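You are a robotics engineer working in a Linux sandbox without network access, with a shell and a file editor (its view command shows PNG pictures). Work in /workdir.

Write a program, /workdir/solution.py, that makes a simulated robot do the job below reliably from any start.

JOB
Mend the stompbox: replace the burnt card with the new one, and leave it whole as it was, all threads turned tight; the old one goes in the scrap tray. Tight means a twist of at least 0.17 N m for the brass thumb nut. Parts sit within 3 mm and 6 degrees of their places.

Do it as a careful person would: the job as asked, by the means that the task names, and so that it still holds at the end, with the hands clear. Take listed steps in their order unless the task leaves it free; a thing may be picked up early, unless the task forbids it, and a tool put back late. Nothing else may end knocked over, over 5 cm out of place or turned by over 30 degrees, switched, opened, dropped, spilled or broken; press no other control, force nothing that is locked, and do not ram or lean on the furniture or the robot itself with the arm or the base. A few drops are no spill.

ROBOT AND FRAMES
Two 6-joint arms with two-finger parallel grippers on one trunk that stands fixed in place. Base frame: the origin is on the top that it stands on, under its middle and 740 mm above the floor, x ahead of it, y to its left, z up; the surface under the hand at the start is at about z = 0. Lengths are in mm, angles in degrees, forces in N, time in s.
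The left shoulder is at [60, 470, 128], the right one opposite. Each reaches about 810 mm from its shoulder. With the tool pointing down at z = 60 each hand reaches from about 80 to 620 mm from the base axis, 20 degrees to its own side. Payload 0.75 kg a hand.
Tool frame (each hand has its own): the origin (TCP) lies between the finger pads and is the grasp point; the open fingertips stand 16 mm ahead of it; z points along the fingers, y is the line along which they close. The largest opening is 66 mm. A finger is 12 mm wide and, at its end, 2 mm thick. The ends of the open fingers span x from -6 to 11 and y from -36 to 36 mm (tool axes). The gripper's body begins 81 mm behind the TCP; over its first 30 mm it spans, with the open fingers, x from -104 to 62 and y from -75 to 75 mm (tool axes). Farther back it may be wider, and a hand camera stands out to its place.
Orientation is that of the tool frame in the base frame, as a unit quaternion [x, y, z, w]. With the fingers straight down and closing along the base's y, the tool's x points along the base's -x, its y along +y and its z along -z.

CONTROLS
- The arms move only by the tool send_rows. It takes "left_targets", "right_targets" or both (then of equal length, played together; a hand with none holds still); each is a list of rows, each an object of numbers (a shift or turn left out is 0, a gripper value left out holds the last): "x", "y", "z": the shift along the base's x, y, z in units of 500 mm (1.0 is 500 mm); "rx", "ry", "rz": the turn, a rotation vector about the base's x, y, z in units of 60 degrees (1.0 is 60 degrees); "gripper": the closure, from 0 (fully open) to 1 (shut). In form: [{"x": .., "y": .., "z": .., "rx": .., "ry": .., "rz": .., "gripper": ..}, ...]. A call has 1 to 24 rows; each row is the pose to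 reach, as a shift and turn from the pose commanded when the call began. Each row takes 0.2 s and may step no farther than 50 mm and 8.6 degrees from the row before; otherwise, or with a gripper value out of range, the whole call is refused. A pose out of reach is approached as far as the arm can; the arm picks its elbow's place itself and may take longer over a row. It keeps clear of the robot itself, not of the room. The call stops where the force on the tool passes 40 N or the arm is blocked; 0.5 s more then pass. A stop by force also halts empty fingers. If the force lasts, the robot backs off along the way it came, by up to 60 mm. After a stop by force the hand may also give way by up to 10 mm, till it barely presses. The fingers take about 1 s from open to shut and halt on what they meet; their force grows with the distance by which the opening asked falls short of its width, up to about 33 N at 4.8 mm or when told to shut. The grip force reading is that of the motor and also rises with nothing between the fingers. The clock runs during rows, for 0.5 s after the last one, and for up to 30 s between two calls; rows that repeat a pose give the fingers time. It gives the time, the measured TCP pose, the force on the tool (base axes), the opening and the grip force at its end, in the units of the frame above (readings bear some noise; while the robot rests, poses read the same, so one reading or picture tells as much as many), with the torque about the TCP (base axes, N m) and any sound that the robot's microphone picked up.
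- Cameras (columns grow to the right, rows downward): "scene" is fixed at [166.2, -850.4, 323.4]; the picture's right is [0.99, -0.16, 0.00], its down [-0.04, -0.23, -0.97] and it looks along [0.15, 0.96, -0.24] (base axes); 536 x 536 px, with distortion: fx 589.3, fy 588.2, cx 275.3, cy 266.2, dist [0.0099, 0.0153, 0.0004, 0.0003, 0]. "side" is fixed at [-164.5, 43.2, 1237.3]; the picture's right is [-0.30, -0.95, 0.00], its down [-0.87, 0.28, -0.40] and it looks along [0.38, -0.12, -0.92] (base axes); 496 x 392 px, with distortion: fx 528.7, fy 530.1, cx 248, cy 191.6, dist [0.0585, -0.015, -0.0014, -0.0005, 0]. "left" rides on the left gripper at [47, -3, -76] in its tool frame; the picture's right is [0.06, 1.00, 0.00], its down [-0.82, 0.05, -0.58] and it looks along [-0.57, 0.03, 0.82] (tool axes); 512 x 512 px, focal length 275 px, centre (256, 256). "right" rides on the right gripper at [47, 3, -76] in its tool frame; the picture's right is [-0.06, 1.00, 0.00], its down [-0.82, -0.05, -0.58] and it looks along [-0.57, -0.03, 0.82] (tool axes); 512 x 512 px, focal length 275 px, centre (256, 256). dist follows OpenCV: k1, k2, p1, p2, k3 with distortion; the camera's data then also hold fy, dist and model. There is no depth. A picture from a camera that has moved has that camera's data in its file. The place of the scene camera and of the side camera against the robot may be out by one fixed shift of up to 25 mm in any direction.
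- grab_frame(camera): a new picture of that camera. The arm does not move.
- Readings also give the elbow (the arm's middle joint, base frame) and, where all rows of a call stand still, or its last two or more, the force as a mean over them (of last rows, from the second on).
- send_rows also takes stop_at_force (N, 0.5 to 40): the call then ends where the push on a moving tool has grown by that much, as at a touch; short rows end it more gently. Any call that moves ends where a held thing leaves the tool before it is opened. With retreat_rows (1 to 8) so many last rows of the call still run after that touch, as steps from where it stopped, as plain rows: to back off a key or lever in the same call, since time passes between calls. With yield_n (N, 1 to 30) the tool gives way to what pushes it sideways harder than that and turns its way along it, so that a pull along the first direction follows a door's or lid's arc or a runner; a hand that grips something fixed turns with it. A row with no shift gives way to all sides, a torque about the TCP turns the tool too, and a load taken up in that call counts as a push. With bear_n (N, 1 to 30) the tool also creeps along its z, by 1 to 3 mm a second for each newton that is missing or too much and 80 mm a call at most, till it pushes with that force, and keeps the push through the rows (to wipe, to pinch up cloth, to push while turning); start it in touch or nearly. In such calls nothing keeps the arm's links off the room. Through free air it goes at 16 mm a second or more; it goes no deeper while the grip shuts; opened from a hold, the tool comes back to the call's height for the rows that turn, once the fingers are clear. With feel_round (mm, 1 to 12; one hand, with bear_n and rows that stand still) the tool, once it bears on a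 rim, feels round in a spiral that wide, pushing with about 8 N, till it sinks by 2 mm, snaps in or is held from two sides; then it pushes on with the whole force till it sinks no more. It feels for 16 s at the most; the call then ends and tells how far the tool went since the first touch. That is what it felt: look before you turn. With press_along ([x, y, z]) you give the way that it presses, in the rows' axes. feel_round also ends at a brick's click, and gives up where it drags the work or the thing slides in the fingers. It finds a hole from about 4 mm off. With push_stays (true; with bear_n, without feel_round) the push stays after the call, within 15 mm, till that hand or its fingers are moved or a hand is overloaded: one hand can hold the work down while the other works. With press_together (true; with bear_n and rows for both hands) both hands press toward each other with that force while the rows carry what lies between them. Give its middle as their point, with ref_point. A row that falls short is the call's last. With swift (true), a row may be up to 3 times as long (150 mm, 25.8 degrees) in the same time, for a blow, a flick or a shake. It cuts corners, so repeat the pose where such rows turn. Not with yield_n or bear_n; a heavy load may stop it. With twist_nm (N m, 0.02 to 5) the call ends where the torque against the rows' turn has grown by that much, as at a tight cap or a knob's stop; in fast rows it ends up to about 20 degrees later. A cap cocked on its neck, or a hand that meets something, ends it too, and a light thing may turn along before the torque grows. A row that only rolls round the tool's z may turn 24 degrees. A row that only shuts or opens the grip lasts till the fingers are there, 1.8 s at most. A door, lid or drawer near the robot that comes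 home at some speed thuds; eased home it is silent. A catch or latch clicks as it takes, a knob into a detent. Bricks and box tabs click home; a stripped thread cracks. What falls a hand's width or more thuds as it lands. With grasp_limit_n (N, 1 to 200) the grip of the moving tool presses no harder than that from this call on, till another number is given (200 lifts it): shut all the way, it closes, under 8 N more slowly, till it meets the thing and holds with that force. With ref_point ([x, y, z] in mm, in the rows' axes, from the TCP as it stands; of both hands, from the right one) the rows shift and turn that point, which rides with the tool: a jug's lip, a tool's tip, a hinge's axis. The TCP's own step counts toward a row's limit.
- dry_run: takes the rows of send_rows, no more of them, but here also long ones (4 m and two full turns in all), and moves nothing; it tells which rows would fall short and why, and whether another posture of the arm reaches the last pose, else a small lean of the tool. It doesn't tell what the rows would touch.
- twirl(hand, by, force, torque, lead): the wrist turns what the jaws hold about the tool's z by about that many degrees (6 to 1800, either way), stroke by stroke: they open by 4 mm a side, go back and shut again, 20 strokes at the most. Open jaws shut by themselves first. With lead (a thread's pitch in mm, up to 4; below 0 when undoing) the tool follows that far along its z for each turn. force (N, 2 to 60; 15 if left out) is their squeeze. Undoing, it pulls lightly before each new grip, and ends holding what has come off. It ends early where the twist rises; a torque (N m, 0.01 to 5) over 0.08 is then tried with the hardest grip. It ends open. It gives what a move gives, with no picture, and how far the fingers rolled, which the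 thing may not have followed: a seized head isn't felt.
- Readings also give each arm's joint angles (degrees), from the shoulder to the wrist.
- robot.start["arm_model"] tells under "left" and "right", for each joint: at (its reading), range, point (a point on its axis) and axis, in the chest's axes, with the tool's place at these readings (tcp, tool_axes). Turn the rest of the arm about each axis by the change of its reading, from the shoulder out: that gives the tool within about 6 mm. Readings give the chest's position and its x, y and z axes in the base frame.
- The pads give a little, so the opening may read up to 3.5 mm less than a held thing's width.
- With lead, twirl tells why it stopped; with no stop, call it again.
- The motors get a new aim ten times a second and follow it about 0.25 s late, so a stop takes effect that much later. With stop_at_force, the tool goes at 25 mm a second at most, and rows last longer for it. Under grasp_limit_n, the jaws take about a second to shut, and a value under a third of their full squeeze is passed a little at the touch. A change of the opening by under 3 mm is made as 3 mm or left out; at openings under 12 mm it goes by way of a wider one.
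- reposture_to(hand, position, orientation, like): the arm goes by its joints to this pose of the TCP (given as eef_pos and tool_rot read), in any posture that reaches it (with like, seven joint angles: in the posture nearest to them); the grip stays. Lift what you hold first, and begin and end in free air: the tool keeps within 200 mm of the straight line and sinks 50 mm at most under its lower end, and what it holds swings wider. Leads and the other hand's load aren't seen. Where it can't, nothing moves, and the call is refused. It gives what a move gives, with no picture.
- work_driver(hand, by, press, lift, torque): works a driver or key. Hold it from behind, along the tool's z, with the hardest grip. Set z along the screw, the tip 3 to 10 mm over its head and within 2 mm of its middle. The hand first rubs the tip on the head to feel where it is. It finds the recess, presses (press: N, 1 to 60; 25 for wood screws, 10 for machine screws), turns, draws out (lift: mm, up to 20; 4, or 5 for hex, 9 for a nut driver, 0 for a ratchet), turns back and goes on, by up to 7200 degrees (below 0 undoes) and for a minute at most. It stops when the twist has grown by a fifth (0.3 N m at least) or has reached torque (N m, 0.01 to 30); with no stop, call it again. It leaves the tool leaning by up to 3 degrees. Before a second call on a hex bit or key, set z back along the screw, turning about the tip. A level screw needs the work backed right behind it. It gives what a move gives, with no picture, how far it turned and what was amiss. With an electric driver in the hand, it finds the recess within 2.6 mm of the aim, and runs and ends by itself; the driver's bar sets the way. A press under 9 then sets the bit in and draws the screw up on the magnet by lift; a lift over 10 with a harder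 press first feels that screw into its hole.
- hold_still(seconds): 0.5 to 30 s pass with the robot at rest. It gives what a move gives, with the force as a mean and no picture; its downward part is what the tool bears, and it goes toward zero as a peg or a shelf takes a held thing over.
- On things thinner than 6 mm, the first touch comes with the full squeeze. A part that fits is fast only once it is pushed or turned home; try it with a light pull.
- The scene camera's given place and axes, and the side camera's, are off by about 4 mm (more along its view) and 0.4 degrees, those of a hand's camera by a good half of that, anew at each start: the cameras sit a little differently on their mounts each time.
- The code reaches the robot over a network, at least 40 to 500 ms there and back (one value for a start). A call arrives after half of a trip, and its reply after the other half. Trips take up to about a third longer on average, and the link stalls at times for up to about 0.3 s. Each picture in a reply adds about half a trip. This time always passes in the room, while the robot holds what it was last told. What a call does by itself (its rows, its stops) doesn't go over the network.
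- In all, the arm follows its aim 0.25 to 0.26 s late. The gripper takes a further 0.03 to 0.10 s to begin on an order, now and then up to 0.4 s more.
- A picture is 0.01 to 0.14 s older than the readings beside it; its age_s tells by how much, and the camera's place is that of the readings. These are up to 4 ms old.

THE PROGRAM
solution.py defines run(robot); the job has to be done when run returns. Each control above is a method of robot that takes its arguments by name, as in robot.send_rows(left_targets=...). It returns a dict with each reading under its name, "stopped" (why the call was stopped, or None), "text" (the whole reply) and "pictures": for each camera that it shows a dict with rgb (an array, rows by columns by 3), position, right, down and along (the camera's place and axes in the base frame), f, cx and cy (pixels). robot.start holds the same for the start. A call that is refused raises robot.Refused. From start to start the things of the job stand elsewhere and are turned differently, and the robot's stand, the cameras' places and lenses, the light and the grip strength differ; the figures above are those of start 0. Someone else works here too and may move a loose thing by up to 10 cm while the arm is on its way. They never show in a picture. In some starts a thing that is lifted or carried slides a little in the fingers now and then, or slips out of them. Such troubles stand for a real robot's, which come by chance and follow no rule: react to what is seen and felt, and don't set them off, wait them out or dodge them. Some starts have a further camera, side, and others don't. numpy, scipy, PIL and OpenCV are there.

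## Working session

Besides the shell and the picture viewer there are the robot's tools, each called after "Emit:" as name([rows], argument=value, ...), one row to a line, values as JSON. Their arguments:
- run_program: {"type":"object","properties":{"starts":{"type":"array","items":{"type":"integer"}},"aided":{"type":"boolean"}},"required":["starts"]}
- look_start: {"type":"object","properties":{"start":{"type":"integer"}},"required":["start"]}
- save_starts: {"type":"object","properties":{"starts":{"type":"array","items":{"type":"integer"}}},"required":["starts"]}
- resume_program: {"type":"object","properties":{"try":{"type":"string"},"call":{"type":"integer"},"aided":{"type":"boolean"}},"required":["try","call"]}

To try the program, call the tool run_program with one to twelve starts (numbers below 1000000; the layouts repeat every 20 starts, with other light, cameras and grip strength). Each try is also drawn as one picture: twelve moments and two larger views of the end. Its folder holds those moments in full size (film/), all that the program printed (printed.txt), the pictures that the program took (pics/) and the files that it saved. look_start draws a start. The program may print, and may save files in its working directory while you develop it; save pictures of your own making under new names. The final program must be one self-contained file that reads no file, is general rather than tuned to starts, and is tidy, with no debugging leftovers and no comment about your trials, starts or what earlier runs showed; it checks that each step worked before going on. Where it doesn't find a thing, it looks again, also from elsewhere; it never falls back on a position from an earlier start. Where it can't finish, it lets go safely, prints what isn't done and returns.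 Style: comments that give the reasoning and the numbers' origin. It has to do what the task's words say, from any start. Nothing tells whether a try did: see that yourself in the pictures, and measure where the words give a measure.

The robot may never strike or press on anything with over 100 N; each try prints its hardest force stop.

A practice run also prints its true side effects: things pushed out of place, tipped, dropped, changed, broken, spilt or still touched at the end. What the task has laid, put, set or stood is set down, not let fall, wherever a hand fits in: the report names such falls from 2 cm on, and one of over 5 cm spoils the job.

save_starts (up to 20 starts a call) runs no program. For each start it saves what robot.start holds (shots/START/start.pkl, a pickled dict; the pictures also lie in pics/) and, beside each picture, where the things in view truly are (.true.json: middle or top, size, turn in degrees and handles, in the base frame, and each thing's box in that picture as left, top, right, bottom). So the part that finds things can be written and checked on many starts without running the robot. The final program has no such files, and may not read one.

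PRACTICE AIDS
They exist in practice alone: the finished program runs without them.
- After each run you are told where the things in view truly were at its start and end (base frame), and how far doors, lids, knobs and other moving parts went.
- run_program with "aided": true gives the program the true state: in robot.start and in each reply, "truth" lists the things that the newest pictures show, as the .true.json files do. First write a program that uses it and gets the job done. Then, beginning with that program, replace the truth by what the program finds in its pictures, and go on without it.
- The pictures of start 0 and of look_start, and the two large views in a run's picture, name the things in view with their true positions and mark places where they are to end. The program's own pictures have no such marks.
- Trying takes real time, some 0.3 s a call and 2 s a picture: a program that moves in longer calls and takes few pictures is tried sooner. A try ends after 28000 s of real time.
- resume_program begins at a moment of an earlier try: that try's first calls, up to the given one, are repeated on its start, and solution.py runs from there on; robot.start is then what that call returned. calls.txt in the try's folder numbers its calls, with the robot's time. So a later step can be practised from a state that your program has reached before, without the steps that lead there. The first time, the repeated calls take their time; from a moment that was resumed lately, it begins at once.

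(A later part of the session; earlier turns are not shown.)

```bash
cd /workdir && cat src/e_job.py src/x_exp.py src/z_dev.py
```

```text
# ---------------------------------------------------------------- the job

# Where the pads' middle lies in the tool's frame, and where it takes each part (the cards by their transformer).
PADS = (4, 0, 9)
ON_CARD, ON_COVER = (0, 2.1, 20), (0, 0, 29)


class Job:
    def __init__(self, robot):
        self.hands = [Hand(robot, side) for side in ('left', 'right')]
        self.box = Thing('stompbox', BODY, dict(orange=70, brass=12, black=12, cream=8, burnt=12, table=45))
        self.cover = Thing('cover', COVER, dict(orange=70, black=12, table=45), period=180)
        self.nuts = [Thing('thumb nut', NUT, dict(brass=30, table=30), period=0) for _ in NUT_SEATS]
        self.burnt = Thing('burnt card', BURNT_CARD, dict(burnt=50, singed=10, blue=8, table=40), least=0.55)
        self.card = Thing('new card', NEW_CARD + BOARD, dict(green=35, wood=40, white=6, yellow=6, table=20))
        self.board = Thing('spares board', BOARD, dict(wood=60, table=40))
        self.tray = Tray('scrap tray', TRAY, dict(shade=60, table=40), period=180)
        # What sits on the box, and where.
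        self.fitted = {self.burnt: SEAT, self.cover: SEAT, **dict(zip(self.nuts, NUT_SEATS))}
        self.rebuild()

    def rebuild(self):
        """Give the box the shape that it has now."""
        shown = {part: T for part, T in self.fitted.items() if part not in (self.burnt, self.card) or self.cover not in self.fitted}
        inside = GAP if self.cover in shown else [] if self.burnt in shown or self.card in shown else SOCKET
        shapes = [placed(NUT_ON_BOX if part in self.nuts else part.shape, T) for part, T in shown.items()]
        self.box.reshape(sum(shapes, BODY + inside))

    # ------------------------------------------------------------ finding

    def use(self, hand):
        """Take the other hand out of the way."""
        for other in self.hands:
            rest = pose((200, 330 * other.outward, 200)) @ DOWN
            if other is not hand and norm(between(other.tool(), rest)[:3]) > 20:
                other.travel(rest, opening=66)
        return hand

    def nearest(self, T):
        return min(self.hands, key=lambda hand: norm(T[:2, 3] - hand.shoulder[:2]))

    def survey(self, thing, hands, height=0.0):
        """Search the bench from three places with each hand; each picture spans some 250 by 600 mm."""
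        for hand in hands:
            self.use(hand)
            for x, y in ((260, 130), (170, 150), (350, 130), (260, 260)):
                T = pose((x, y * hand.outward, 250)) @ DOWN
                if norm(between(hand.tool(), T)) > 15:
                    hand.travel(T)
                thing.pose = pose((x + 20, 120 * hand.outward, height))
                if hand.sight(thing, 230):
                    return
        raise Stuck(f'the {thing.name} is nowhere in sight')

    def approach(self, hand, thing, goal, opening=None, hover=30):
        """Bring the held part (or the tool) hover mm over the goal, a pose in the thing's frame.

        The thing may have been moved meanwhile: then look round from higher up, and follow it.
        """
        for _ in range(5):
            above = thing.pose @ raised(goal, hover) @ inv(hand.grip)
            hand.travel(above, opening)
            if hand.sight(thing, 45):
                if norm(hand.offset(thing, goal)[[0, 1, 5]]) < 15:
                    return
                continue
            hand.travel(pose((min(thing.pose[0, 3] - 10, 380), thing.pose[1, 3], 230)) @ DOWN)
            if not hand.sight(thing, 150):
                self.survey(thing, [hand], thing.pose[2, 3])
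        raise Stuck(f"the {thing.name} can't be made out from close by")

    def reach_for(self, hand, thing, goal, opening=None, hover=30, within=1.1):
        """Come down on the goal in two stages, looking at each."""
        for _ in range(3):
            self.approach(hand, thing, goal, opening, hover)
            if hand.align(thing, raised(goal, hover / 2), 1.5 * within) and hand.align(thing, goal, within):
                return
        raise Stuck(f"the hand can't be lined up with the {thing.name}")

    # ------------------------------------------------------------ planning

    def side_grip(self, hand, point, poses):
        """The tool's pose on a part that is gripped across, such that the hand reaches the part at all these poses.

        Tipping the tool about its closing line gains up to 100 mm of reach and leaves the part level.
        """
        def cost(option):
            pitch, tool = option
            wanted = [hand.reading(raised(T @ tool, up)) for T in poses for up in (0, 70)]
            return (abs(pitch) + 2 * max(0, 22 - min(map(hand.spare, wanted)))
                    + max(0.02 * roll + 3 * max(0, roll - 155) for roll in (abs(hand.roll_at(T)) for T in wanted)))

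        options = [(pitch, pose(point, turn=(0, pitch, 0)) @ pose(yaw=yaw) @ DOWN @ pose(np.negative(PADS)))
                   for pitch in range(-30, 31, 3) for yaw in (0, 180)]
        say('side grip', hand.side, min(options, key=cost)[0], cost(min(options, key=cost)))  #D
        return min(options, key=cost)[1]

    def nut_grip(self, hand, seat, height):
        """The tool's pose on a nut of the box, with the camera over the body, which shows the most edges."""
        options = [seat @ pose((0, 0, height), yaw) @ DOWN for yaw in (90, 60, 120)]
        return next(T for T in options if abs(hand.roll_at(self.box.pose @ T)) < 160)

    def obstacles(self, but):
        things = [self.box, self.board, self.tray, self.cover, self.burnt, *self.nuts]
        return [thing for thing in things if thing is not but and thing not in self.fitted and thing.pose is not None]

    def free_place(self, hand, part):
        """A place on the bench, near the box and on this hand's side, with room for the fingers all round."""
        x, y = np.meshgrid(np.linspace(part.low[0], part.high[0], 7), np.linspace(part.low[1], part.high[1], 3))
        outline = np.c_[x.ravel(), y.ravel(), 0 * x.ravel()]
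        x, y = np.meshgrid(np.arange(60, 400, 10), hand.outward * np.arange(0, 400, 10))
        places = np.c_[x.ravel(), y.ravel(), 0 * x.ravel()]
        choices = []
        for yaw in yaw_of(self.box.pose) + np.array((0, -45, 45, 90) if part.period else (0,)):
            points = places[:, None] + apply(pose(yaw=yaw), outline)
            # The leaflet stands beyond x = 420 and the leads lie beyond y = 440; the gripper's body needs 200 mm
            # from the mast, and the arm folds no closer than 200 mm to its shoulder.
            room = np.min([thing.gaps(points) for thing in self.obstacles(part)]
                          + [420 - points[..., 0], 440 - np.abs(points[..., 1])], axis=(0, 2))
            reach = norm(places[:, :2] - hand.shoulder[:2], axis=1)
            room = np.min([room, norm(places, axis=1) - 150, reach - 150, 530 - reach], axis=0)
            worth = np.minimum(room, 60) - 0.05 * norm(places - self.box.pose[:3, 3], axis=1) - 0.05 * abs(yaw - yaw_of(self.box.pose))
            choices.append((worth.max(), room[worth.argmax()], pose(places[worth.argmax()], yaw)))
        _, room, place = max(choices, key=lambda choice: choice[0])
        say('free place', part.name, place[:2, 3], yaw_of(place), room)  #D
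        return place

    # ------------------------------------------------------------ taking apart

    def take_from_box(self, hand, part, width):
        part.pose = self.box.pose @ self.fitted[part]
        if not hand.hold(part, width):
            raise Stuck(f"the {part.name} isn't between the fingers")
        del self.fitted[part]
        self.rebuild()

    def set_down(self, hand, place):
        """Stand the held part at the place. The readings' height is out by up to 10 mm, so feel for the top."""
        part = hand.part
        hand.travel(raised(place, 35) @ inv(hand.grip))
        hand.look()
        hand.go(raised(place, 13) @ inv(hand.grip), within=1.0, step=10)
        if not hand.lower(30):
            raise Stuck(f'the {part.name} met nothing to stand on')
        hand.move(hand.read, learn=False)
        hand.release(min(hand.width + 14, 66))
        hand.go(raised(hand.tool(), 30), step=10)
        part.pose = turned(part.pose, righting(part.pose))
        if not hand.sight(part):
            print(f"The {part.name} wasn't seen standing where it was set down.")

    def undo_nut(self, nut):
        seat = self.fitted[nut]
        hand = self.use(self.nearest(self.box.pose @ seat))
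        self.reach_for(hand, self.box, self.nut_grip(hand, seat, 24.5), opening=36)
        # The thread is 6 turns long, and a stroke makes 300 of the wrist's 350 degrees.
        for stroke in range(8):
            hand.roll(150 - hand.sense * hand.joints[5], opening=36)
            hand.roll(-300, opening=0)
            rep(hand, 'stroke')  #D
        self.take_from_box(hand, nut, 25)
        hand.grip = inv(hand.tool()) @ raised(nut.pose, 6)
        hand.go(raised(hand.tool(), 20), step=5)
        place = self.free_place(hand, nut)
        self.set_down(hand, pose(place[:3, 3]) @ DOWN @ pose(yaw=yaw_of(hand.grip @ pose(turn=(0, 180, 0)))) @ DOWN)

    def lift_cover(self):
        hand = self.use(self.nearest(self.box.pose @ SEAT))
        place = self.free_place(hand, self.cover)
        tool = self.side_grip(hand, ON_COVER, [self.box.pose @ SEAT, place])
        self.reach_for(hand, self.box, SEAT @ tool, opening=66, hover=44)
        self.take_from_box(hand, self.cover, 52)
        hand.go(raised(hand.tool(), 15), step=5)
        hand.sight(self.box)
        hand.go(self.box.pose @ raised(SEAT, 60) @ inv(hand.grip), step=8)
        self.set_down(hand, place)

    def scrap_card(self):
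        hand = self.use(self.nearest(self.tray.pose))
        tool = self.side_grip(hand, ON_CARD, [self.box.pose @ SEAT])
        self.reach_for(hand, self.box, SEAT @ tool, opening=32, hover=44)
        self.take_from_box(hand, self.burnt, 17.7)
        # A straight pull would lift the box; rocking the card about its connector frees it at about 20 degrees.
        start, hinge = hand.tool(), self.box.pose @ pose((0, 33, 12))
        for angle in range(4, 33, 4):
            hand.bear([hand.reading(hinge @ pose(turn=(-angle, 0, 0)) @ inv(hinge) @ start)], -5)
            rep(hand, 'pry %d' % angle)  #D
            if 'heard' in hand.reply:
                break
        hand.go(raised(start, 15), step=5)
        hand.go(raised(start, 45), step=10)
        hand.sight(self.box)
        goals = [pose((0, 0, 4), yaw) for yaw in (0, 180)]
        goal = min(goals, key=lambda T: abs(hand.roll_at(self.tray.pose @ T @ inv(hand.grip))))
        self.approach(hand, self.tray, goal, hover=110)
        self.set_down(hand, self.tray.pose @ goal)

    # ------------------------------------------------------------ putting together

    def pick(self, hand, part, tool, opening, width):
        self.reach_for(hand, part, tool, opening=opening, hover=44)
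        if not hand.hold(part, width):
            raise Stuck(f"the {part.name} isn't between the fingers")
        hand.go(raised(hand.tool(), 20), step=5)

    def insert(self, hand, seat, rim, play):
        """Start the held part in its seat. Lower down it hides the box, so the last look is from 45 mm up."""
        for _ in range(4):
            self.approach(hand, self.box, seat, hover=60)
            if hand.align(self.box, raised(seat, 45), 1.5) and hand.seek(self.box, seat, rim, play):
                return
        raise Stuck(f"the {hand.part.name} won't go into its place")

    def fit_card(self):
        hand = self.use(self.nearest(self.card.pose))
        tool = self.side_grip(hand, ON_CARD, [self.card.pose, self.box.pose @ SEAT])
        self.pick(hand, self.card, tool, 32, 17.7)
        self.card.reshape(NEW_CARD)
        self.insert(hand, SEAT, 7, 0.6)
        for force in range(8, 33, 4):
            hand.bear([hand.read], force)
            rep(hand, 'bear %d' % force); say('offset', hand.offset(self.box, SEAT))  #D
            if 'heard' in hand.reply:
                break
        self.leave_on_box(hand, SEAT, 32)

    def leave_on_box(self, hand, seat, opening):
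        self.fitted[hand.part] = seat
        self.rebuild()
        hand.move(hand.read, learn=False)
        hand.release(opening)
        hand.go(raised(hand.tool(), 45), step=10)
        hand.sight(self.box)

    def fit_cover(self):
        hand = self.use(self.nearest(self.cover.pose))
        tool = self.side_grip(hand, ON_COVER, [self.cover.pose, self.box.pose @ SEAT])
        self.pick(hand, self.cover, tool, 66, 52)
        self.insert(hand, SEAT, 12, 1.0)
        hand.lower(14)
        say('offset', hand.offset(self.box, SEAT))  #D
        self.leave_on_box(hand, SEAT, 66)

    def do_up_nut(self, nut, seat):
        hand = self.use(self.nearest(self.box.pose @ seat))
        tool = inv(seat) @ self.nut_grip(hand, seat, 20)
        yaws = yaw_of(self.box.pose) + np.array([0, 60, -60, 120, -120, 180])
        nut.pose = next(T for T in (pose(nut.pose[:3, 3], yaw) for yaw in yaws) if abs(hand.roll_at(T @ tool)) < 150)
        self.pick(hand, nut, tool, 40, 25)
        self.insert(hand, seat, 10, 0.6)
        mark('nut on stud')  #D
        self.fitted[nut] = seat
        self.rebuild()
        hand.release(36)
        # Seven strokes stop 60 degrees short of the thread's end. A stop at speed would come 20 degrees late.
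        for stroke in range(7):
            hand.roll(-150 - hand.sense * hand.joints[5], opening=36)
            hand.set_opening(0)
            hand.bear([hand.read], 3)
            hand.roll(300, twist_nm=0.15)
            rep(hand, 'stroke', ('brass thumb nut', 'stompbox'))  #D
        hand.roll(-300, opening=36)
        self.tighten(hand, seat)
        hand.set_opening(36)
        hand.go(raised(hand.tool(), 45), step=10)

    def tighten(self, hand, seat):
        """Turn in steps of 3 degrees, each of which adds 0.08 N m once the nut is down.

        Stopping when three readings average 0.21 N m over the wrist's friction leaves about 0.3: well over the
        0.17 asked and under the 0.36 at which the pads slip.
        """
        friction = []
        for _ in range(9):
            hand.roll(3)
            friction.append(hand.twist())
        for _ in range(4):
            hand.set_opening(0)
            twists = []
            while hand.sense * hand.joints[5] < 155:
                hand.roll(3)
                twists.append(hand.twist() - np.mean(friction[1:]))
                if sum(twists[-3:]) > 3 * 0.24 or sum(twists[-8:]) > 8 * 0.2:
                    say('tight', np.array(friction), len(twists), np.array(twists[-10:])); rep(hand, 'tight', ('brass thumb nut', 'stompbox'))  #D
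                    return
            hand.roll(-300, opening=36)
        raise Stuck("a thumb nut doesn't come tight")

    def run(self):
        left, right = self.hands
        self.survey(self.box, [left, right])
        self.survey(self.card, [left, right], 9)
        self.board.pose = self.card.pose
        self.survey(self.tray, [right, left])
        for nut in self.nuts:
            self.undo_nut(nut)
            mark('nut off')  #D
        self.lift_cover()
        mark('cover off')  #D
        self.scrap_card()
        mark('card scrapped')  #D
        self.fit_card()
        mark('card in')  #D
        self.fit_cover()
        mark('cover on')  #D
        for nut, seat in zip(self.nuts, NUT_SEATS):
            self.do_up_nut(nut, seat)
            mark('nut tight')  #D
        self.use(None)
        experiment(self)  #D


def run(robot):
    Job(robot).run()


def experiment(job): pass


import pickle, os, time, traceback
np.set_printoptions(suppress=True,linewidth=220,precision=2)
LOG=[]; JL=[]; OUT=open('log.txt','w'); ROBOT=[None]
def say(*a): print(ROBOT[0].k-1,*a,file=OUT,flush=True)
def mark(t): say('=====',t,'t=%.0f'%ROBOT[0].t())
def keep(hand,picture):
    LOG.append(dict(tag='%d'%(ROBOT[0].k-1),hand=hand.side,pic=picture,w=hand.width,mount=hand.mount,tool=hand.tool(),fits=[],truth=ROBOT[0].calls[ROBOT[0].k-1][2].get('truth')))
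def drawn(thing,fit,prior,frame,hand=None):
    LOG[-1]['fits'].append((thing.name,fit.T,fit.share,getattr(fit,'dbg',None),prior))
    if hand is None: say('  #%d held'%(len(LOG)-1),thing.name,'%.2f'%fit.share,fit.count,'moved',between(frame@prior,frame@fit.T),'at',(frame@fit.T)[:3,3],'sd',fit.spread)
    else:
        W=hand.tool()@hand.mount@fit.T; d=between(np.eye(4),inv(prior)@fit.T)
        say('  #%d %s saw'%(len(LOG)-1,hand.side[0]),thing.name,'%.2f'%fit.share,fit.count,'at',W[:3,3],'%.1f'%yaw_of(W),'moved',d[[0,1,2,5]],'lean',hand.lean[:2],'spare %.0f'%hand.spare(hand.read))
def rep(H,tag,names=()):
    r=H.reply; s=H.side
    say(tag,r['stopped'] or '',H.read[:3,3],'f',r[s+'_ft_force'],'tq %.2f'%(np.array(r[s+'_torque'])@H.read[:3,2]),'w',H.width,r[s+'_finger_force'],'q6 %.1f'%H.joints[5],'lag %.2f'%(H.solve(H.aim,H.joints)-H.joints)[5],{k:v for k,v in r.items() if not k.startswith(('left_','right_','chest','left joints','right joints','stops so')) and k not in('t','text','stopped','truth','pictures')} or '',' '.join('%s %d,%d,%d/%d/%d'%(t['name'][:9],*t['centre'],t['yaw'],t['tilt']) for t in r.get('truth',[]) if t['name'] in names and 'centre' in t))
class Rec:
    def __init__(self,robot,replay=None,upto=0):
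        self.robot=robot; self.Refused=robot.Refused
        self.calls=[('start',{},robot.start)]
        if replay: self.calls=pickle.load(open('/workdir/runs/%s/calls.pkl'%replay,'rb'))[:upto+1]
        self.start=self.calls[0][2]; self.k=1
    def t(self): return max(c[2].get('t',0) for c in self.calls[:self.k])
    def __getattr__(self,name):
        def call(**kw):
            if self.k<len(self.calls):
                n,a,r=self.calls[self.k]; self.k+=1
                assert n==name,(self.k-1,n,name)
                return r
            r=getattr(self.robot,name)(**kw)
            self.calls.append((name,kw,r)); self.k+=1
            if 'heard' in r: say('HEARD',r['heard'])
            return r
        return call
_run=run
def run(robot):
    ROBOT[0]=Rec(robot,*REPLAY); t0=time.process_time()
    try: _run(ROBOT[0])
    except Exception: say(traceback.format_exc()); print(traceback.format_exc()[-600:])
    finally:
        mark('end cpu %.0f'%(time.process_time()-t0))
        pickle.dump(JL,open('jl.pkl','wb')); pickle.dump(LOG,open('log.pkl','wb')); pickle.dump(ROBOT[0].calls,open('calls.pkl','wb'))
```

```bash
cd /workdir && ls runs | tail -50; ls tmp; cat tmp/w.py tmp/vm.py tmp/replay.py; df -h /workdir | tail -1; du -sh runs; ls shots | head -30
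```

```text
002_start0
003_start3
004_start10
004_start9
005_start9
006_start9
007_start9
008_start9
009_start9
010_start9
011_start9
012_start29
012_start9
013_start9
014_start9
015_start9
016_start9
017_start9
018_start9
019_start9
020_start9
021_start9
022_start9
023_start9
024_start9
025_start9
026_start9
027_start9
028_start9
029_start9
030_start0
030_start1
030_start10
030_start11
030_start12
030_start2
030_start3
030_start4
030_start5
030_start6
030_start7
030_start8
boxP.pkl
calls.py
camposes.pkl
cardP.pkl
m_left0.png
m_left1.png
m_right0.png
m_right1.png
m_scene0.png
m_scene1.png
m_side0.png
m_side1.png
mont.py
ov.py
pj.py
replay.py
rp
sockT.pkl
t1.py
t10.py
t11.py
t12.py
t13.py
t14.py
t15.py
t16.py
t17.py
t18.py
t19.py
t2.py
t20.py
t21.py
t22.py
t23.py
t24.py
t25.py
t26.py
t27.py
t3.py
t30.py
t31.py
t32.py
t4.py
t5.py
t6.py
t7.py
t8.py
t9.py
u.py
v.png
v1.png
vf.py
vl.py
vm.py
w.py
z.png
import sys,pickle,json,time
sys.path[:0]=['/workdir/tmp']
from mont import mont
for f in ('a_vis','b_parts'): exec(open(f'/workdir/src/{f}.py').read())
np.set_printoptions(suppress=True,linewidth=200,precision=2)
_init=View.__init__
def _i(self,p): _init(self,p); self.rgb=p['rgb']
View.__init__=_i
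src=open('/workdir/tmp/u.py').read(); exec(src[src.index('def draw'):])
def view(e):
    v=View(e['pic']); v.front=[(fingers(e['w']),inv(e.get('mount',mount(e['hand']))))]; return v
import sys
from w import *
import glob
# vm.py "[(run,idx),...]" cols scale [crop] [nodots]
items=eval(sys.argv[1]); cols=int(sys.argv[2]); sc=float(sys.argv[3]); crop=eval(sys.argv[4]) if len(sys.argv)>4 else None
ims=[]; logs={}
for r,idx in items:
    log=pickle.load(open(sorted(glob.glob('/workdir/runs/'+r))[0]+'/log.pkl','rb'))
    for i in ([idx] if isinstance(idx,int) else idx):
        e=log[i]; v=view(e); Fs=[]
        for name,T,share,dbg,prior in e['fits']:
            F=Fit(T)
            if dbg is not None and len(sys.argv)<6: F.dbg=dbg
            Fs.append(F)
        ims.append(draw(v,Fs,sc,crop,f"{r[-7:]} #{i%len(log)} "+' '.join('%.2f'%f[2] for f in e['fits'])))
show(ims,cols)
"""Replays a run offline with the present solution.py (dev build), in tmp/rp."""
import sys,os,glob,pickle,subprocess
run=os.path.basename(glob.glob('/workdir/runs/'+sys.argv[1]+'*')[0])
src=''.join(open(f).read() for f in sorted(glob.glob('/workdir/src/[a-e]_*.py'))+['/workdir/src/x_exp.py','/workdir/src/z_dev.py'])
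os.makedirs('/workdir/tmp/rp',exist_ok=True); os.chdir('/workdir/tmp/rp')
open('s.py','w').write(src)
g={'__name__':'s'}; exec(compile(src,'s.py','exec'),g); g['REPLAY']=(run,int(sys.argv[2]) if len(sys.argv)>2 else 10**6)
class R:
    Refused=Exception; start=None
g['run'](R())
/dev/vda        252G  4.2G   77G   6% /
2.6G	runs
0
1
10
11
12
13
14
15
16
17
18
19
2
3
4
5
6
7
8
9
```

```bash
cd /workdir && cat runs/030_start7/log.txt | cut -c1-200 | awk 'NR<=150'
```

```text
1 left mount [-1.3   2.65  4.9 ] 0.9441624365482234
2 right mount [ 0.25 -0.73  0.93] 0.9695431472081218
5 NOT FOUND stompbox 230
7   #1 l saw stompbox 0.91 397 at [172.68  55.13   0.87] -61.9 moved [-17.32 -64.87   0.87 -61.95] lean [-1.79  1.79] spare 139
9   #2 l saw new card 0.89 227 at [267.3  250.63   8.98] -88.1 moved [-12.7  130.63  -0.02 -88.09] lean [-2.05  2.18] spare 101
12 tray score 0.20
12   #3 r saw scrap tray 0.00 0 at [ 268.96 -203.29   -0.  ] -56.2 moved [-11.04 -83.29   0.   -56.2 ] lean [0. 0.] spare 98
15   #4 l saw stompbox 0.97 504 at [169.65  56.04   0.9 ] -63.1 moved [-1.77 -1.92  0.03 -1.17] lean [-1.64  2.5 ] spare 208
17   #5 l saw stompbox 0.95 464 at [169.54  55.96   0.67] -63.2 moved [ 0.06 -0.2  -0.23 -0.03] lean [-1.5   2.57] spare 213
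17    align [ 1.73 -0.24  0.16 -0.5  -0.02  0.06]
20   #6 l saw stompbox 0.96 469 at [169.8   56.13   0.83] -63.1 moved [-0.02  0.28  0.16  0.02] lean [-1.54  2.59] spare 213
20    align [ 0.64  0.56 -0.07 -0.17 -0.03 -0.05]
24   #7 l saw stompbox 0.89 426 at [169.21  55.91   0.67] -63.3 moved [-0.07 -0.62 -0.16 -0.16] lean [-1.55  2.55] spare 220
24    align [-0.45  0.13 -0.5   0.12  0.04 -0.24]
26 stroke  [174.4 120.9  73.7] f [0.2, 3.4, 1.1] tq 0.17 w 23.2 33.2 q6 149.2 lag 0.89  
28 stroke  [174.2 120.2  73.9] f [-0.8, -1.1, 1.3] tq 0.11 w 23.2 33.1 q6 150.4 lag 0.49  
30 stroke  [174.5 120.6  74.5] f [0.8, 0.1, 4.1] tq 0.17 w 23.2 32.4 q6 150.2 lag 0.31  
32 stroke  [174.3 120.2  74.9] f [-0.2, -2.6, 4.9] tq 0.13 w 23.2 32.9 q6 149.7 lag 0.64  
34 stroke  [174.3 120.5  75.3] f [0.3, 0.0, 3.7] tq 0.09 w 23.2 32.9 q6 150.2 lag 0.40  
36 stroke  [174.5 120.3  75.8] f [1.4, -1.3, 3.1] tq 0.13 w 23.2 32.5 q6 150.1 lag 0.32  
38 stroke  [174.6 120.5  75.9] f [0.6, 0.5, 5.2] tq 0.07 w 23.2 33.1 q6 149.8 lag 0.51  
40 stroke  [174.8 120.5  75.1] f [-0.1, 0.8, 1.7] tq 0.06 w 23.2 33.0 q6 150.7 lag -0.16  
41 hold thumb nut 23.2
42 free place thumb nut [300. 100.] -63.28651281666383 61.37641037611834
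46   #8 held thumb nut 0.77 98 moved [ 0.42 -1.33 -1.07  0.    0.05 -0.  ] at [ 0.36  0.09 20.35] sd [0.25 0.23 0.49 0.67 0.66 0.01]
48    lower [-0.4 -0.3  0. ] bend 2.1 
49    lower [ 0.1 -0.7 -1. ] bend 2.1 
50    lower [ 0.1  0.7 -0.2] bend 2.1 
51    lower [ 0.6 -0.2  1. ] bend 2.1 
52    lower [ 0.1 -0.4  0.5] bend 2.1 
53    lower [-0.2  1.   0.9] bend 2.1 
54    lower [-0.1 -0.4  2.8] bend 2.1 
55    lower [ 0.6 -0.7  5. ] bend 2.1 
59   #9 l saw thumb nut 0.95 92 at [300.59  99.47   4.12] -140.0 moved [-0.1  -0.76  2.07 -0.  ] lean [-1.55  2.55] spare 157
59 ===== nut off t=146
62   #10 l saw stompbox 0.93 468 at [176.43  59.16   1.07] -62.6 moved [0.34 7.91 0.4  0.7 ] lean [-1.71  2.41] spare 106
64   #11 l saw stompbox 0.95 472 at [176.48  59.95   0.8 ] -62.6 moved [-0.69  0.42 -0.26 -0.02] lean [-1.72  2.24] spare 111
64    align [-0.16 -0.09 -0.31  0.07 -0.03  0.08]
67   #12 l saw stompbox 0.94 444 at [176.4   59.85   0.91] -62.7 moved [ 0.03 -0.11  0.1  -0.06] lean [-1.71  2.2 ] spare 115
67    align [-0.04  0.23 -0.02  0.03 -0.15 -0.04]
69 stroke  [232.4  25.4  73.2] f [0.0, -1.3, 0.4] tq 0.15 w 23.6 33.3 q6 149.7 lag 0.33  
71 stroke  [232.2  24.3  74.3] f [1.3, -4.1, 1.4] tq 0.10 w 23.6 33.8 q6 150.0 lag 0.34  
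73 stroke  [232.2  25.2  74.8] f [-1.7, 3.6, -0.3] tq 0.07 w 23.6 33.0 q6 150.3 lag 0.09  
75 stroke  [232.4  25.3  75.4] f [-1.1, 4.0, 1.8] tq 0.11 w 23.6 32.7 q6 149.5 lag 0.56  
77 stroke  [231.9  23.8  75.5] f [1.0, -1.4, 0.5] tq 0.09 w 23.6 32.9 q6 150.3 lag 0.29  
79 stroke  [232.3  25.4  75.5] f [-0.6, 1.6, 1.5] tq 0.10 w 23.9 33.3 q6 150.2 lag 0.11  
81 stroke  [232.2  24.6  76.1] f [-1.1, 0.2, 0.8] tq 0.15 w 23.9 33.0 q6 149.8 lag 0.35  
83 stroke  [232.5  24.6  76.1] f [-0.2, -2.5, 1.8] tq 0.10 w 23.9 32.8 q6 150.1 lag 0.27  
84 hold thumb nut 23.9
85 free place thumb nut [100. 190.] -62.65617685655002 63.43291134213368
89   #13 held thumb nut 0.76 96 moved [ 0.64 -0.96 -0.66  0.    0.03 -0.  ] at [ 0.31  0.16 21.42] sd [0.25 0.19 0.49 0.66 0.67 0.01]
91    lower [ 0.1 -0.2  0.5] bend 1.1 
92    lower [0.3 0.6 0.6] bend 1.1 
93    lower [ 0.3 -0.1  0.7] bend 1.1 
94    lower [ 0.3  0.9 -0.1] bend 1.1 
95    lower [0.7 0.5 0.8] bend 1.1 
96    lower [-0.2  1.8 -0.6] bend 1.1 
97    lower [0.1 0.2 0.8] bend 1.1 
98    lower [ 0.5  1.  -0.1] bend 1.1 
99    lower [ 0.9  0.  -0.3] bend 1.1 
100    lower [ 0.7 -0.1  0.9] bend 1.1 
101    lower [ 0.5 -0.6  1.2] bend 1.1 
102    lower [ 0.3 -0.7  2.3] bend 1.1 
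106   #14 l saw thumb nut 0.92 89 at [ 99.33 189.72   4.85] -143.3 moved [ 0.36 -0.68  3.27  0.  ] lean [-1.71  2.2 ] spare 305
106 ===== nut off t=263
106 free place cover [ 60. 270.] 27.343823143449978 50.0
106 side grip left 0 2.3265453812069894
109   #15 l saw stompbox 0.96 683 at [174.23  59.03   0.95] -63.1 moved [-0.27 -2.3   0.04 -0.42] lean [-2.12  2.45] spare 156
114   #16 l saw stompbox 0.96 707 at [173.93  58.43   1.23] -63.2 moved [ 0.41 -0.53  0.28 -0.14] lean [-2.07  2.33] spare 166
114    align [-1.02 -0.64 -0.36  0.13  0.18 -0.14]
116   #17 l saw stompbox 0.97 779 at [173.77  58.49   1.03] -63.3 moved [-0.14 -0.12 -0.2  -0.04] lean [-1.98  2.28] spare 171
116    align [-1.17  1.11 -0.    0.17  0.16  0.04]
119   #18 l saw stompbox 0.97 786 at [173.53  58.46   1.12] -63.3 moved [-0.08 -0.23  0.09 -0.02] lean [-1.94  2.24] spare 171
119    align [-0.76 -0.38  0.44 -0.12  0.16  0.15]
120 hold cover 51.5
122   #19 held cover 1.00 782 moved [-0.21 -0.01 -0.03 -0.05 -0.02 -0.13] at [ 4.73 -0.02 37.63] sd [0.08 0.05 0.12 0.25 0.11 0.07]
122 NOT FOUND stompbox 30
127   #20 held cover 0.98 828 moved [-0.15  0.02  0.24  0.17 -0.2   0.11] at [ 4.58  0.01 37.87] sd [0.05 0.04 0.08 0.31 0.09 0.06]
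130    lower [ 0.3 -0.3 -0.3] bend 0.8 
131    lower [ 0.3 -0.6 -0.4] bend 0.8 
132    lower [ 0.3 -1.1  0.4] bend 0.8 
133    lower [ 0.1 -0.7  0. ] bend 0.8 
134    lower [ 0.1  0.5 -0.8] bend 0.8 
135    lower [-0.1 -0.3  0.5] bend 0.8 
136    lower [-0.1  0.7 -0.7] bend 0.8 
137    lower [-0.1 -0.9  0. ] bend 0.8 
138    lower [0.  0.5 0.4] bend 0.8 
139    lower [0.  0.4 0.1] bend 0.8 
140    lower [0.1 0.  1.2] bend 0.8 
141    lower [ 0.1 -0.1  2.4] bend 0.8 
145   #21 l saw cover 1.00 647 at [ 59.78 269.27   1.19] 27.5 moved [0.42 0.2  0.03 0.19] lean [-1.6   2.31] spare 370
145 ===== cover off t=328
147 side grip right 3 5.759050144900482
150   #22 r saw stompbox 0.87 541 at [183.48  64.05  -4.58] -56.0 moved [-0.52 11.4  -5.7   7.31] lean [ 3.64 -1.51] spare 33
154   #23 r saw stompbox 0.90 426 at [183.38  63.85  -3.63] -56.4 moved [ 0.4  -0.09  0.96 -0.41] lean [ 3.93 -1.56] spare 18
157   #24 r saw stompbox 0.87 395 at [183.4   63.51  -3.42] -56.0 moved [ 0.32 -0.16  0.2   0.33] lean [ 4.   -1.44] spare 22
157    align [-0.27  0.2  -0.73  0.22 -0.22  0.35]
162   #25 r saw stompbox 0.76 325 at [183.22  63.44  -3.17] -55.9 moved [-0.05 -0.17  0.25  0.2 ] lean [ 3.76 -1.21] spare 27
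162    align [-0.06  0.12 -0.73  0.43  0.16  0.36]
163 hold burnt card 17.1
164 pry 4  [216.1  79.2  41.9] f [-6.0, -21.6, -5.8] tq 0.11 w 17.1 33.2 q6 130.3 lag -0.24  
165 pry 8  [217.3  81.1  42.1] f [-6.3, -18.7, -5.9] tq 0.24 w 17.1 33.2 q6 130.1 lag -0.34  
166 pry 12  [217.5  77.5  43.3] f [2.1, 6.9, -1.7] tq 0.22 w 17.1 32.8 q6 129.8 lag -0.36  
167 HEARD pop
167 pry 16  [215.6  68.8  43. ] f [1.7, 6.0, 0.9] tq 0.13 w 16.7 33.3 q6 129.3 lag -0.18 {'heard': 'pop'} 
170   #26 held burnt card 0.82 173 moved [-0.46  0.5   0.22 -0.62  0.19 -0.03] at [ 3.31 -1.81 29.8 ] sd [0.1  0.21 0.29 0.88 0.43 0.27]
170   #26 r saw stompbox 0.85 230 at [179.76  53.27  -3.78] -56.9 moved [ 6.39 -8.56 -0.61 -1.02] lean [ 3.89 -2.  ] spare 16
174   #27 held burnt card 0.91 196 moved [-0.37 -0.25  3.26  0.09 -0.3   0.28] at [ 2.95 -2.06 33.06] sd [0.1  0.24 0.32 0.98 0.48 0.27]
174 tray score 0.18
174   #27 r saw scrap tray 0.00 0 at [ 255.85 -187.34   -0.  ] -53.5 moved [-20.55  -2.02  -0.     2.66] lean [ 3.89 -2.  ] spare 196
176   #28 held burnt card 0.93 198 moved [-0.13  0.12  0.42 -0.62 -0.42 -0.01] at [ 2.82 -1.94 33.48] sd [0.11 0.23 0.28 0.98 0.44 0.26]
176 tray score 0.21
176   #28 r saw scrap tray 0.00 0 at [ 252.25 -187.52   -0.  ] -51.0 moved [-2.  -3.  -0.   2.5] lean [ 3.89 -2.  ] spare 192
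178   #29 held burnt card 0.80 156 moved [ 0.18  0.04  0.3  -0.67  0.62 -0.02] at [ 2.99 -1.89 33.78] sd [0.15 0.23 0.43 0.93 0.78 0.29]
181    lower [-0.3  -0.6   0.16] bend 1.5 
182    lower [-0.2   0.7   1.72] bend 1.5 
183    lower [-0.3   0.5   0.18] bend 1.5 
184    lower [ 0.    0.3  -0.76] bend 1.5 
185    lower [-0.8  0.2 -0. ] bend 1.5 
186    lower [0.5  0.7  0.46] bend 1.5 
187    lower [-0.7  -0.9  -0.28] bend 1.5 
188    lower [-1.1  -1.2  -0.82] bend 1.5 
189    lower [-0.7   0.    0.04] bend 1.5 
190    lower [0.  1.2 1.6] bend 1.5 
191    lower [0.3  1.4  2.96] bend 1.5 
195   #30 r saw burnt card 0.87 189 at [ 253.72 -183.56    3.06] 128.7 moved [ 0.98 -1.88  0.18 -0.46] lean [ 4.04 -1.92] spare 235
195 ===== card scrapped t=413
197 side grip left 0 0.8243872935830661
200   #31 l saw new card 0.96 455 at [263.41 252.59   9.88] -89.4 moved [-2.05 -3.76  0.95 -1.31] lean [-2.15  2.59] spare 270
203   #32 l saw new card 0.94 488 at [262.99 251.79   9.86] -89.6 moved [ 0.8  -0.43 -0.01 -0.16] lean [-2.01  2.59] spare 284
203    align [-1.44 -0.39  0.04  0.02  0.25 -0.24]
206   #33 l saw new card 0.91 548 at [262.92 251.45   9.94] -89.7 moved [ 0.33 -0.08  0.08 -0.11] lean [-1.88  2.63] spare 292
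206    align [ 0.    0.12  0.23 -0.18  0.12  0.09]
207 hold new card 16.7
212   #34 held new card 0.83 282 moved [ 0.5  -0.63  0.14 -0.15  0.3  -0.03] at [ 3.69 -2.06 28.82] sd [0.07 0.09 0.16 0.48 0.28 0.17]
212   #34 l saw stompbox 0.89 226 at [169.4   48.25   0.07] -63.9 moved [ -1.35 -11.51   3.85  -7.04] lean [-1.65  2.43] spare 155
214   #35 held new card 0.90 276 moved [ 0.02  0.02 -0.03 -0.1   0.03 -0.02] at [ 3.71 -2.04 28.79] sd [0.08 0.09 0.16 0.49 0.28 0.18]
214   #35 l saw stompbox 0.82 137 at [169.68  47.52   0.17] -64.1 moved [ 0.72 -0.13  0.11 -0.2 ] lean [-1.62  2.34] spare 153
214    align [ 0.97 -0.89  0.15 -0.16  0.33 -0.26]
219    peck [0. 0.] [ 0.54 -0.93  6.76 -0.05  0.11 -0.15]
225    peck [0.  0.2] [ 0.12 -0.8   6.74 -0.12 -0.2   0.02]
229    peck [0.  0.2] [ 0.4  -0.07  6.55 -0.09 -0.04  0.17]
235    peck [-0.4  0.4] [-0.3   0.41  7.54 -0.14 -0.21 -0.24]
240    peck [-0.8 -0.2] [-0.01  1.01  7.64  0.03 -0.24  0.17]
243    peck [-0.8 -0.2] [-1.2   0.03  7.64 -0.23 -0.26  0.02]
248    peck [1.  0.4] [ 1.44  0.69  7.62 -0.05 -0.56 -0.14]
252    peck [-0.8 -0.6] [-0.84 -0.64  2.34 -0.02 -0.14  0.17]
253 bear 8  [201.8  60.   39.7] f [0.8, -0.2, 4.9] tq -0.01 w 16.7 33.1 q6 8.1 lag 0.10  
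253 offset [-0.95 -0.95  1.74 -0.12 -0.2   0.11]
254 HEARD snap
```

```bash
cd /workdir && for s in 1 8 11; do echo "--- $s"; grep -v "lower\|align\|^[0-9]* stroke" runs/030_start$s/log.txt | cut -c1-260 | grep -B4 -A1 "SHORT"; cat runs/030_start$s/printed.txt | tail -5 | cut -c1-200; done; ls runs/030_start1; cat tmp/calls.py
```

```text
--- 1
94   #15 r saw stompbox 0.92 472 at [394.43  24.17  -8.05] -96.3 moved [-0.08 -0.27  0.2   0.14] lean [3.1  1.48] spare 29
99   #16 r saw stompbox 0.91 459 at [394.36  24.43  -8.63] -96.3 moved [-0.25 -0.1  -0.58  0.01] lean [3.13 1.5 ] spare 29
116 hold thumb nut 23.2
117 free place thumb nut [250. -40.] -96.33151868710311 60.01479810530202
119 SHORT t: 268.2
left_eef_pos: [200.9, 329.5, 200.8]
    ~~~~~~~^^^^^^^^^^^^^^^^^^^^^^^^^^^^
  File "solution.py", line 656, in go
    raise Stuck(f'the {self.side} arm was stopped on its way')
<run_path>.Stuck: the right arm was stopped on its way

--- 8
62   #9 l saw stompbox 0.95 441 at [342.62  70.71   0.  ] -138.7 moved [ 0.1   0.32 -0.2  -0.03] lean [0.34 0.32] spare 53
65   #10 l saw stompbox 0.94 438 at [342.51  71.06   0.15] -138.6 moved [-0.16 -0.32  0.15  0.05] lean [0.35 0.26] spare 58
67   #11 l saw stompbox 0.93 431 at [342.52  71.09   0.12] -138.6 moved [-0.04 -0.02 -0.03  0.02] lean [0.36 0.23] spare 58
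84 hold thumb nut 23.4
85 SHORT t: 214.5
left_eef_pos: [322.8, 8.0, 97.5]
    ~~~~~~~^^^^^^^^^^^^^^^^^^^^^^^^^^^^^^^^^
  File "solution.py", line 656, in go
    raise Stuck(f'the {self.side} arm was stopped on its way')
<run_path>.Stuck: the left arm was stopped on its way

--- 11
135   #20 r saw stompbox 0.94 764 at [337.63 -27.9    2.58] -66.9 moved [-0.14 -0.06 -0.08  0.01] lean [-1.8  -0.62] spare 43
136 hold cover 51.5
138   #21 held cover 1.00 733 moved [-0.79  0.29 -0.32  0.02 -0.29  0.06] at [ 3.24 -0.1  38.19] sd [0.11 0.06 0.15 0.26 0.13 0.07]
138   #21 r saw stompbox 0.80 115 at [338.49 -27.88   2.54] -66.9 moved [ 0.33  0.8  -0.04 -0.04] lean [-1.95 -1.03] spare 40
141 SHORT t: 321.8
left_eef_pos: [201.6, 330.6, 199.2]
    ~~~~~~~^^^^^^^^^^^^^^^^^^^^^^^^^^^^
  File "solution.py", line 656, in go
    raise Stuck(f'the {self.side} arm was stopped on its way')
<run_path>.Stuck: the right arm was stopped on its way

calls.pkl
calls.txt
film
film.png
jl.pkl
log.pkl
log.txt
pics
printed.txt
solution.py
import pickle,sys,numpy as np
c=pickle.load(open(f'runs/{sys.argv[1]}/calls.pkl','rb'))
for i in eval(sys.argv[2]):
    n,kw,r=c[i]
    if n=='grab_frame': continue
    s='left' if 'left_targets' in kw or kw.get('hand')=='left' else 'right'
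    rows=kw.get(s+'_targets',[{}]); row=rows[-1]
    print(i,n[:4],s[0],len(rows),np.round(np.array([row.get(k,0) for k in ('x','y','z','rx','ry','rz')])*([500]*3+[60]*3)).tolist(),r['t'],r[s+'_eef_pos'],r[s+'_joint angles'],r[s+'_grip_width'],{k:v for k,v in r.items() if not k.startswith(('left_','right_','chest','stops so')) and k not in('t','text','stopped','truth','pictures')})
```

```bash
cd /workdir && python tmp/calls.py 030_start1 "range(116,120)" | cut -c1-420; python tmp/calls.py 030_start8 "range(84,86)"| cut -c1-420; python tmp/calls.py 030_start11 "range(136,142)"| cut -c1-420; python - <<'E'
import pickle
c=pickle.load(open('/workdir/runs/030_start11/calls.pkl','rb'))
print(c[141][2]['text']); print(c[141][2]['stopped'])
print(c[138][2]['truth'])
E
```

```text
116 send r 1 [0.0, 0.0, 0.0, 0.0, 0.0, 0.0] 261.4 [419.9, -34.1, 69.5] [51.6, 46.8, 0.0, 47.3, -3.2, 84.0, -149.9] 23.2 {"right joints allow a turn about the tool's z of": [320.0, -20.0]}
117 send r 8 [-2.0, 0.0, 26.0, 0.0, -0.0, -0.0] 263.7 [419.7, -34.2, 90.6] [51.6, 46.1, 0.0, 44.6, -3.2, 87.2, -150.1] 23.2 {"right joints allow a turn about the tool's z of": [320.0, -20.0]}
118 send r 4 [-0.0, -0.0, 17.0, 0.0, -0.0, 0.0] 265.2 [419.9, -33.7, 109.7] [51.6, 46.0, 0.0, 41.0, -3.1, 90.5, -150.4] 23.2 {"right joints allow a turn about the tool's z of": [320.0, -20.0]}
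119 send r 24 [-121.0, -5.0, 1.0, 12.0, 5.0, -142.0] 268.2 [375.5, -34.9, 111.1] [55.2, 37.5, 0.0, 56.2, -3.2, 84.0, -93.6] 0.0 {"right joints allow a turn about the tool's z of": [260.0, -80.0], 'stopped in row 10 (right hand)': 'the held thing left the tool; the commanded pose is now the measured one'}
84 send l 1 [0.0, 0.0, 0.0, 0.0, 0.0, 0.0] 212.2 [322.2, 7.8, 76.7] [60.3, 38.2, 0.0, 61.5, 0.4, 79.3, 149.9] 23.4 {"left joints allow a turn about the tool's z of": [320.0, -20.0]}
85 send l 8 [-1.0, -1.0, 25.0, -1.0, -0.0, -0.0] 214.5 [322.8, 8.0, 97.5] [60.3, 37.4, 0.0, 59.0, 0.3, 82.5, 149.9] 0.0 {"left joints allow a turn about the tool's z of": [320.0, -20.0], 'stopped in row 7 (left hand)': 'the held thing left the tool; the commanded pose is now the measured one'}
136 send r 1 [0.0, 0.0, 0.0, 0.0, 0.0, 0.0] 312.2 [369.9, -18.4, 50.1] [54.9, 44.9, 0.0, 54.4, 1.8, 81.4, 121.5] 51.5 {"right joints allow a turn about the tool's z of": [50.0, -290.0]}
137 send r 6 [-0.0, -0.0, 15.0, -0.0, -0.0, -0.0] 314.3 [370.3, -19.2, 61.7] [54.9, 44.5, 0.0, 53.0, 1.6, 83.4, 121.5] 51.5 {"right joints allow a turn about the tool's z of": [50.0, -290.0]}
139 send r 9 [-0.0, -1.0, 45.0, 0.0, 0.0, 0.0] 317.7 [369.6, -18.0, 108.5] [54.9, 44.3, 0.0, 44.4, 2.0, 92.6, 121.7] 51.5 {"right joints allow a turn about the tool's z of": [50.0, -290.0]}
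140 send r 4 [-1.0, -1.0, 11.0, -0.0, -0.0, -0.0] 319.4 [369.1, -19.2, 119.6] [54.8, 44.5, 0.0, 42.0, 2.0, 95.2, 121.7] 51.5 {"right joints allow a turn about the tool's z of": [50.0, -290.0]}
141 send r 13 [-248.0, -163.0, -10.0, -1.0, 1.0, -0.0] 321.8 [249.2, -99.6, 119.6] [62.0, 14.3, 0.0, 92.1, 2.1, 74.6, 128.1] 0.0 {"right joints allow a turn about the tool's z of": [40.0, -300.0], 'stopped in row 6 (right hand)': 'the held thing left the tool; the commanded pose is now the measured one'}
t: 321.8
left_eef_pos: [201.6, 330.6, 199.2]
left_tool_rot: [-0.001, 1.0, -0.011, 0.002]
left_ft_force: [0.0, 0.0, -0.1]
left_torque: [0.0, 0.03, 0.0]
left_grip_width: 66.0
left_finger_force: 0.1
left_joint angles: [43.7, -31.1, 0.0, 124.3, 0.9, 85.8, 43.8]
left_elbow: [-15.0, 541.8, 416.0]
right_eef_pos: [249.2, -99.6, 119.6]
right_tool_rot: [0.55, 0.835, -0.01, -0.016]
right_ft_force: [1.1, 0.5, 0.5]
right_torque: [-0.03, 0.14, 0.05]
right_grip_width: 0.0
right_finger_force: 25.9
right_joint angles: [62.0, 14.3, 0.0, 92.1, 2.1, 74.6, 128.1]
right_elbow: [122.1, -354.0, 403.9]
right joints allow a turn about the tool's z of: [40.0, -300.0]
chest position: [-0.1, 0.0, 127.9]
chest axes: [[1.0, 0.0, 0.0], [0.0, 1.0, 0.0], [0.0, 0.0, 1.0]]
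stopped in row 6 (right hand): the held thing left the tool; the commanded pose is now the measured one
stopped in row 6 (right hand): the held thing left the tool; the commanded pose is now the measured one
[{'name': 'stompbox', 'centre': [340.0, -27.0, 29.0], 'size': [156.0, 126.0, 57.0], 'yaw': -66.0, 'tilt': 0, 'foot_top_z': [0.0, 57.0]}, {'name': 'stompbox cover', 'centre': [369.0, -16.0, 40.0], 'size': [150.0, 52.0, 38.0], 'yaw': -66.0, 'tilt': 0, 'foot_top_z': [21.0, 60.0]}, {'name': 'new card', 'centre': [305.0, 166.0, 22.0], 'size': [70.0, 36.0, 26.0], 'yaw': -115.0, 'tilt': 0, 'foot_top_z': [9.0, 35.0]}, {'name': 'brass thumb nut', 'centre': [142.0, 170.0, 9.0], 'size': [25.0, 25.0, 17.0], 'yaw': 73.0, 'tilt': 0, 'foot_top_z': [0.0, 17.0]}, {'name': 'brass thumb nut', 'centre': [213.0, -69.0, 9.0], 'size': [25.0, 25.0, 17.0], 'yaw': -38.0, 'tilt': 0, 'foot_top_z': [0.0, 17.0]}, {'name': 'scrap tray', 'top': [312.0, -237.0, 4.0], 'size': [128.0, 98.0], 'yaw': -96.0}, {'name': 'spares board', 'centre': [294.0, 171.0, 8.0], 'size': [130.0, 120.0, 15.0], 'yaw': -115.0, 'tilt': 0, 'foot_top_z': [0.0, 16.0]}, {'name': 'stompbox leaflet', 'centre': [590.0, -42.0, 133.0], 'size': [420.0, 193.0, 265.0], 'yaw': -84.0, 'tilt': 0, 'foot_top_z': [0.0, 265.0]}, {'name': 'scrap tray', 'centre': [312.0, -237.0, 13.0], 'size': [140.0, 110.0, 25.0], 'yaw': -96.0, 'tilt': 0, 'foot_top_z': [0.0, 25.0]}]
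```

```bash
cd /workdir && ls runs/030_start11/film; cat > tmp/ends.py <<'E'
import sys,glob,cv2,numpy as np
ims=[]
for r in sys.argv[1:]:
    f=sorted(glob.glob('/workdir/runs/'+r+'/film/*'))
    print(f[-3:])
    ims.append(np.hstack([cv2.resize(cv2.imread(x),(480,360)) for x in f[-2:]]))
cv2.imwrite('/workdir/tmp/v.png',np.vstack(ims))
E
python tmp/ends.py 030_start1 030_start8 030_start11
```

```text
00_0s.png
01_24s.png
02_44s.png
03_69s.png
04_95s.png
05_119s.png
06_133s.png
07_157s.png
08_194s.png
09_234s.png
10_277s.png
11_322s.png
['/workdir/runs/030_start1/film/09_198s.png', '/workdir/runs/030_start1/film/10_236s.png', '/workdir/runs/030_start1/film/11_268s.png']
['/workdir/runs/030_start8/film/09_158s.png', '/workdir/runs/030_start8/film/10_194s.png', '/workdir/runs/030_start8/film/11_215s.png']
['/workdir/runs/030_start11/film/09_234s.png', '/workdir/runs/030_start11/film/10_277s.png', '/workdir/runs/030_start11/film/11_322s.png']
```

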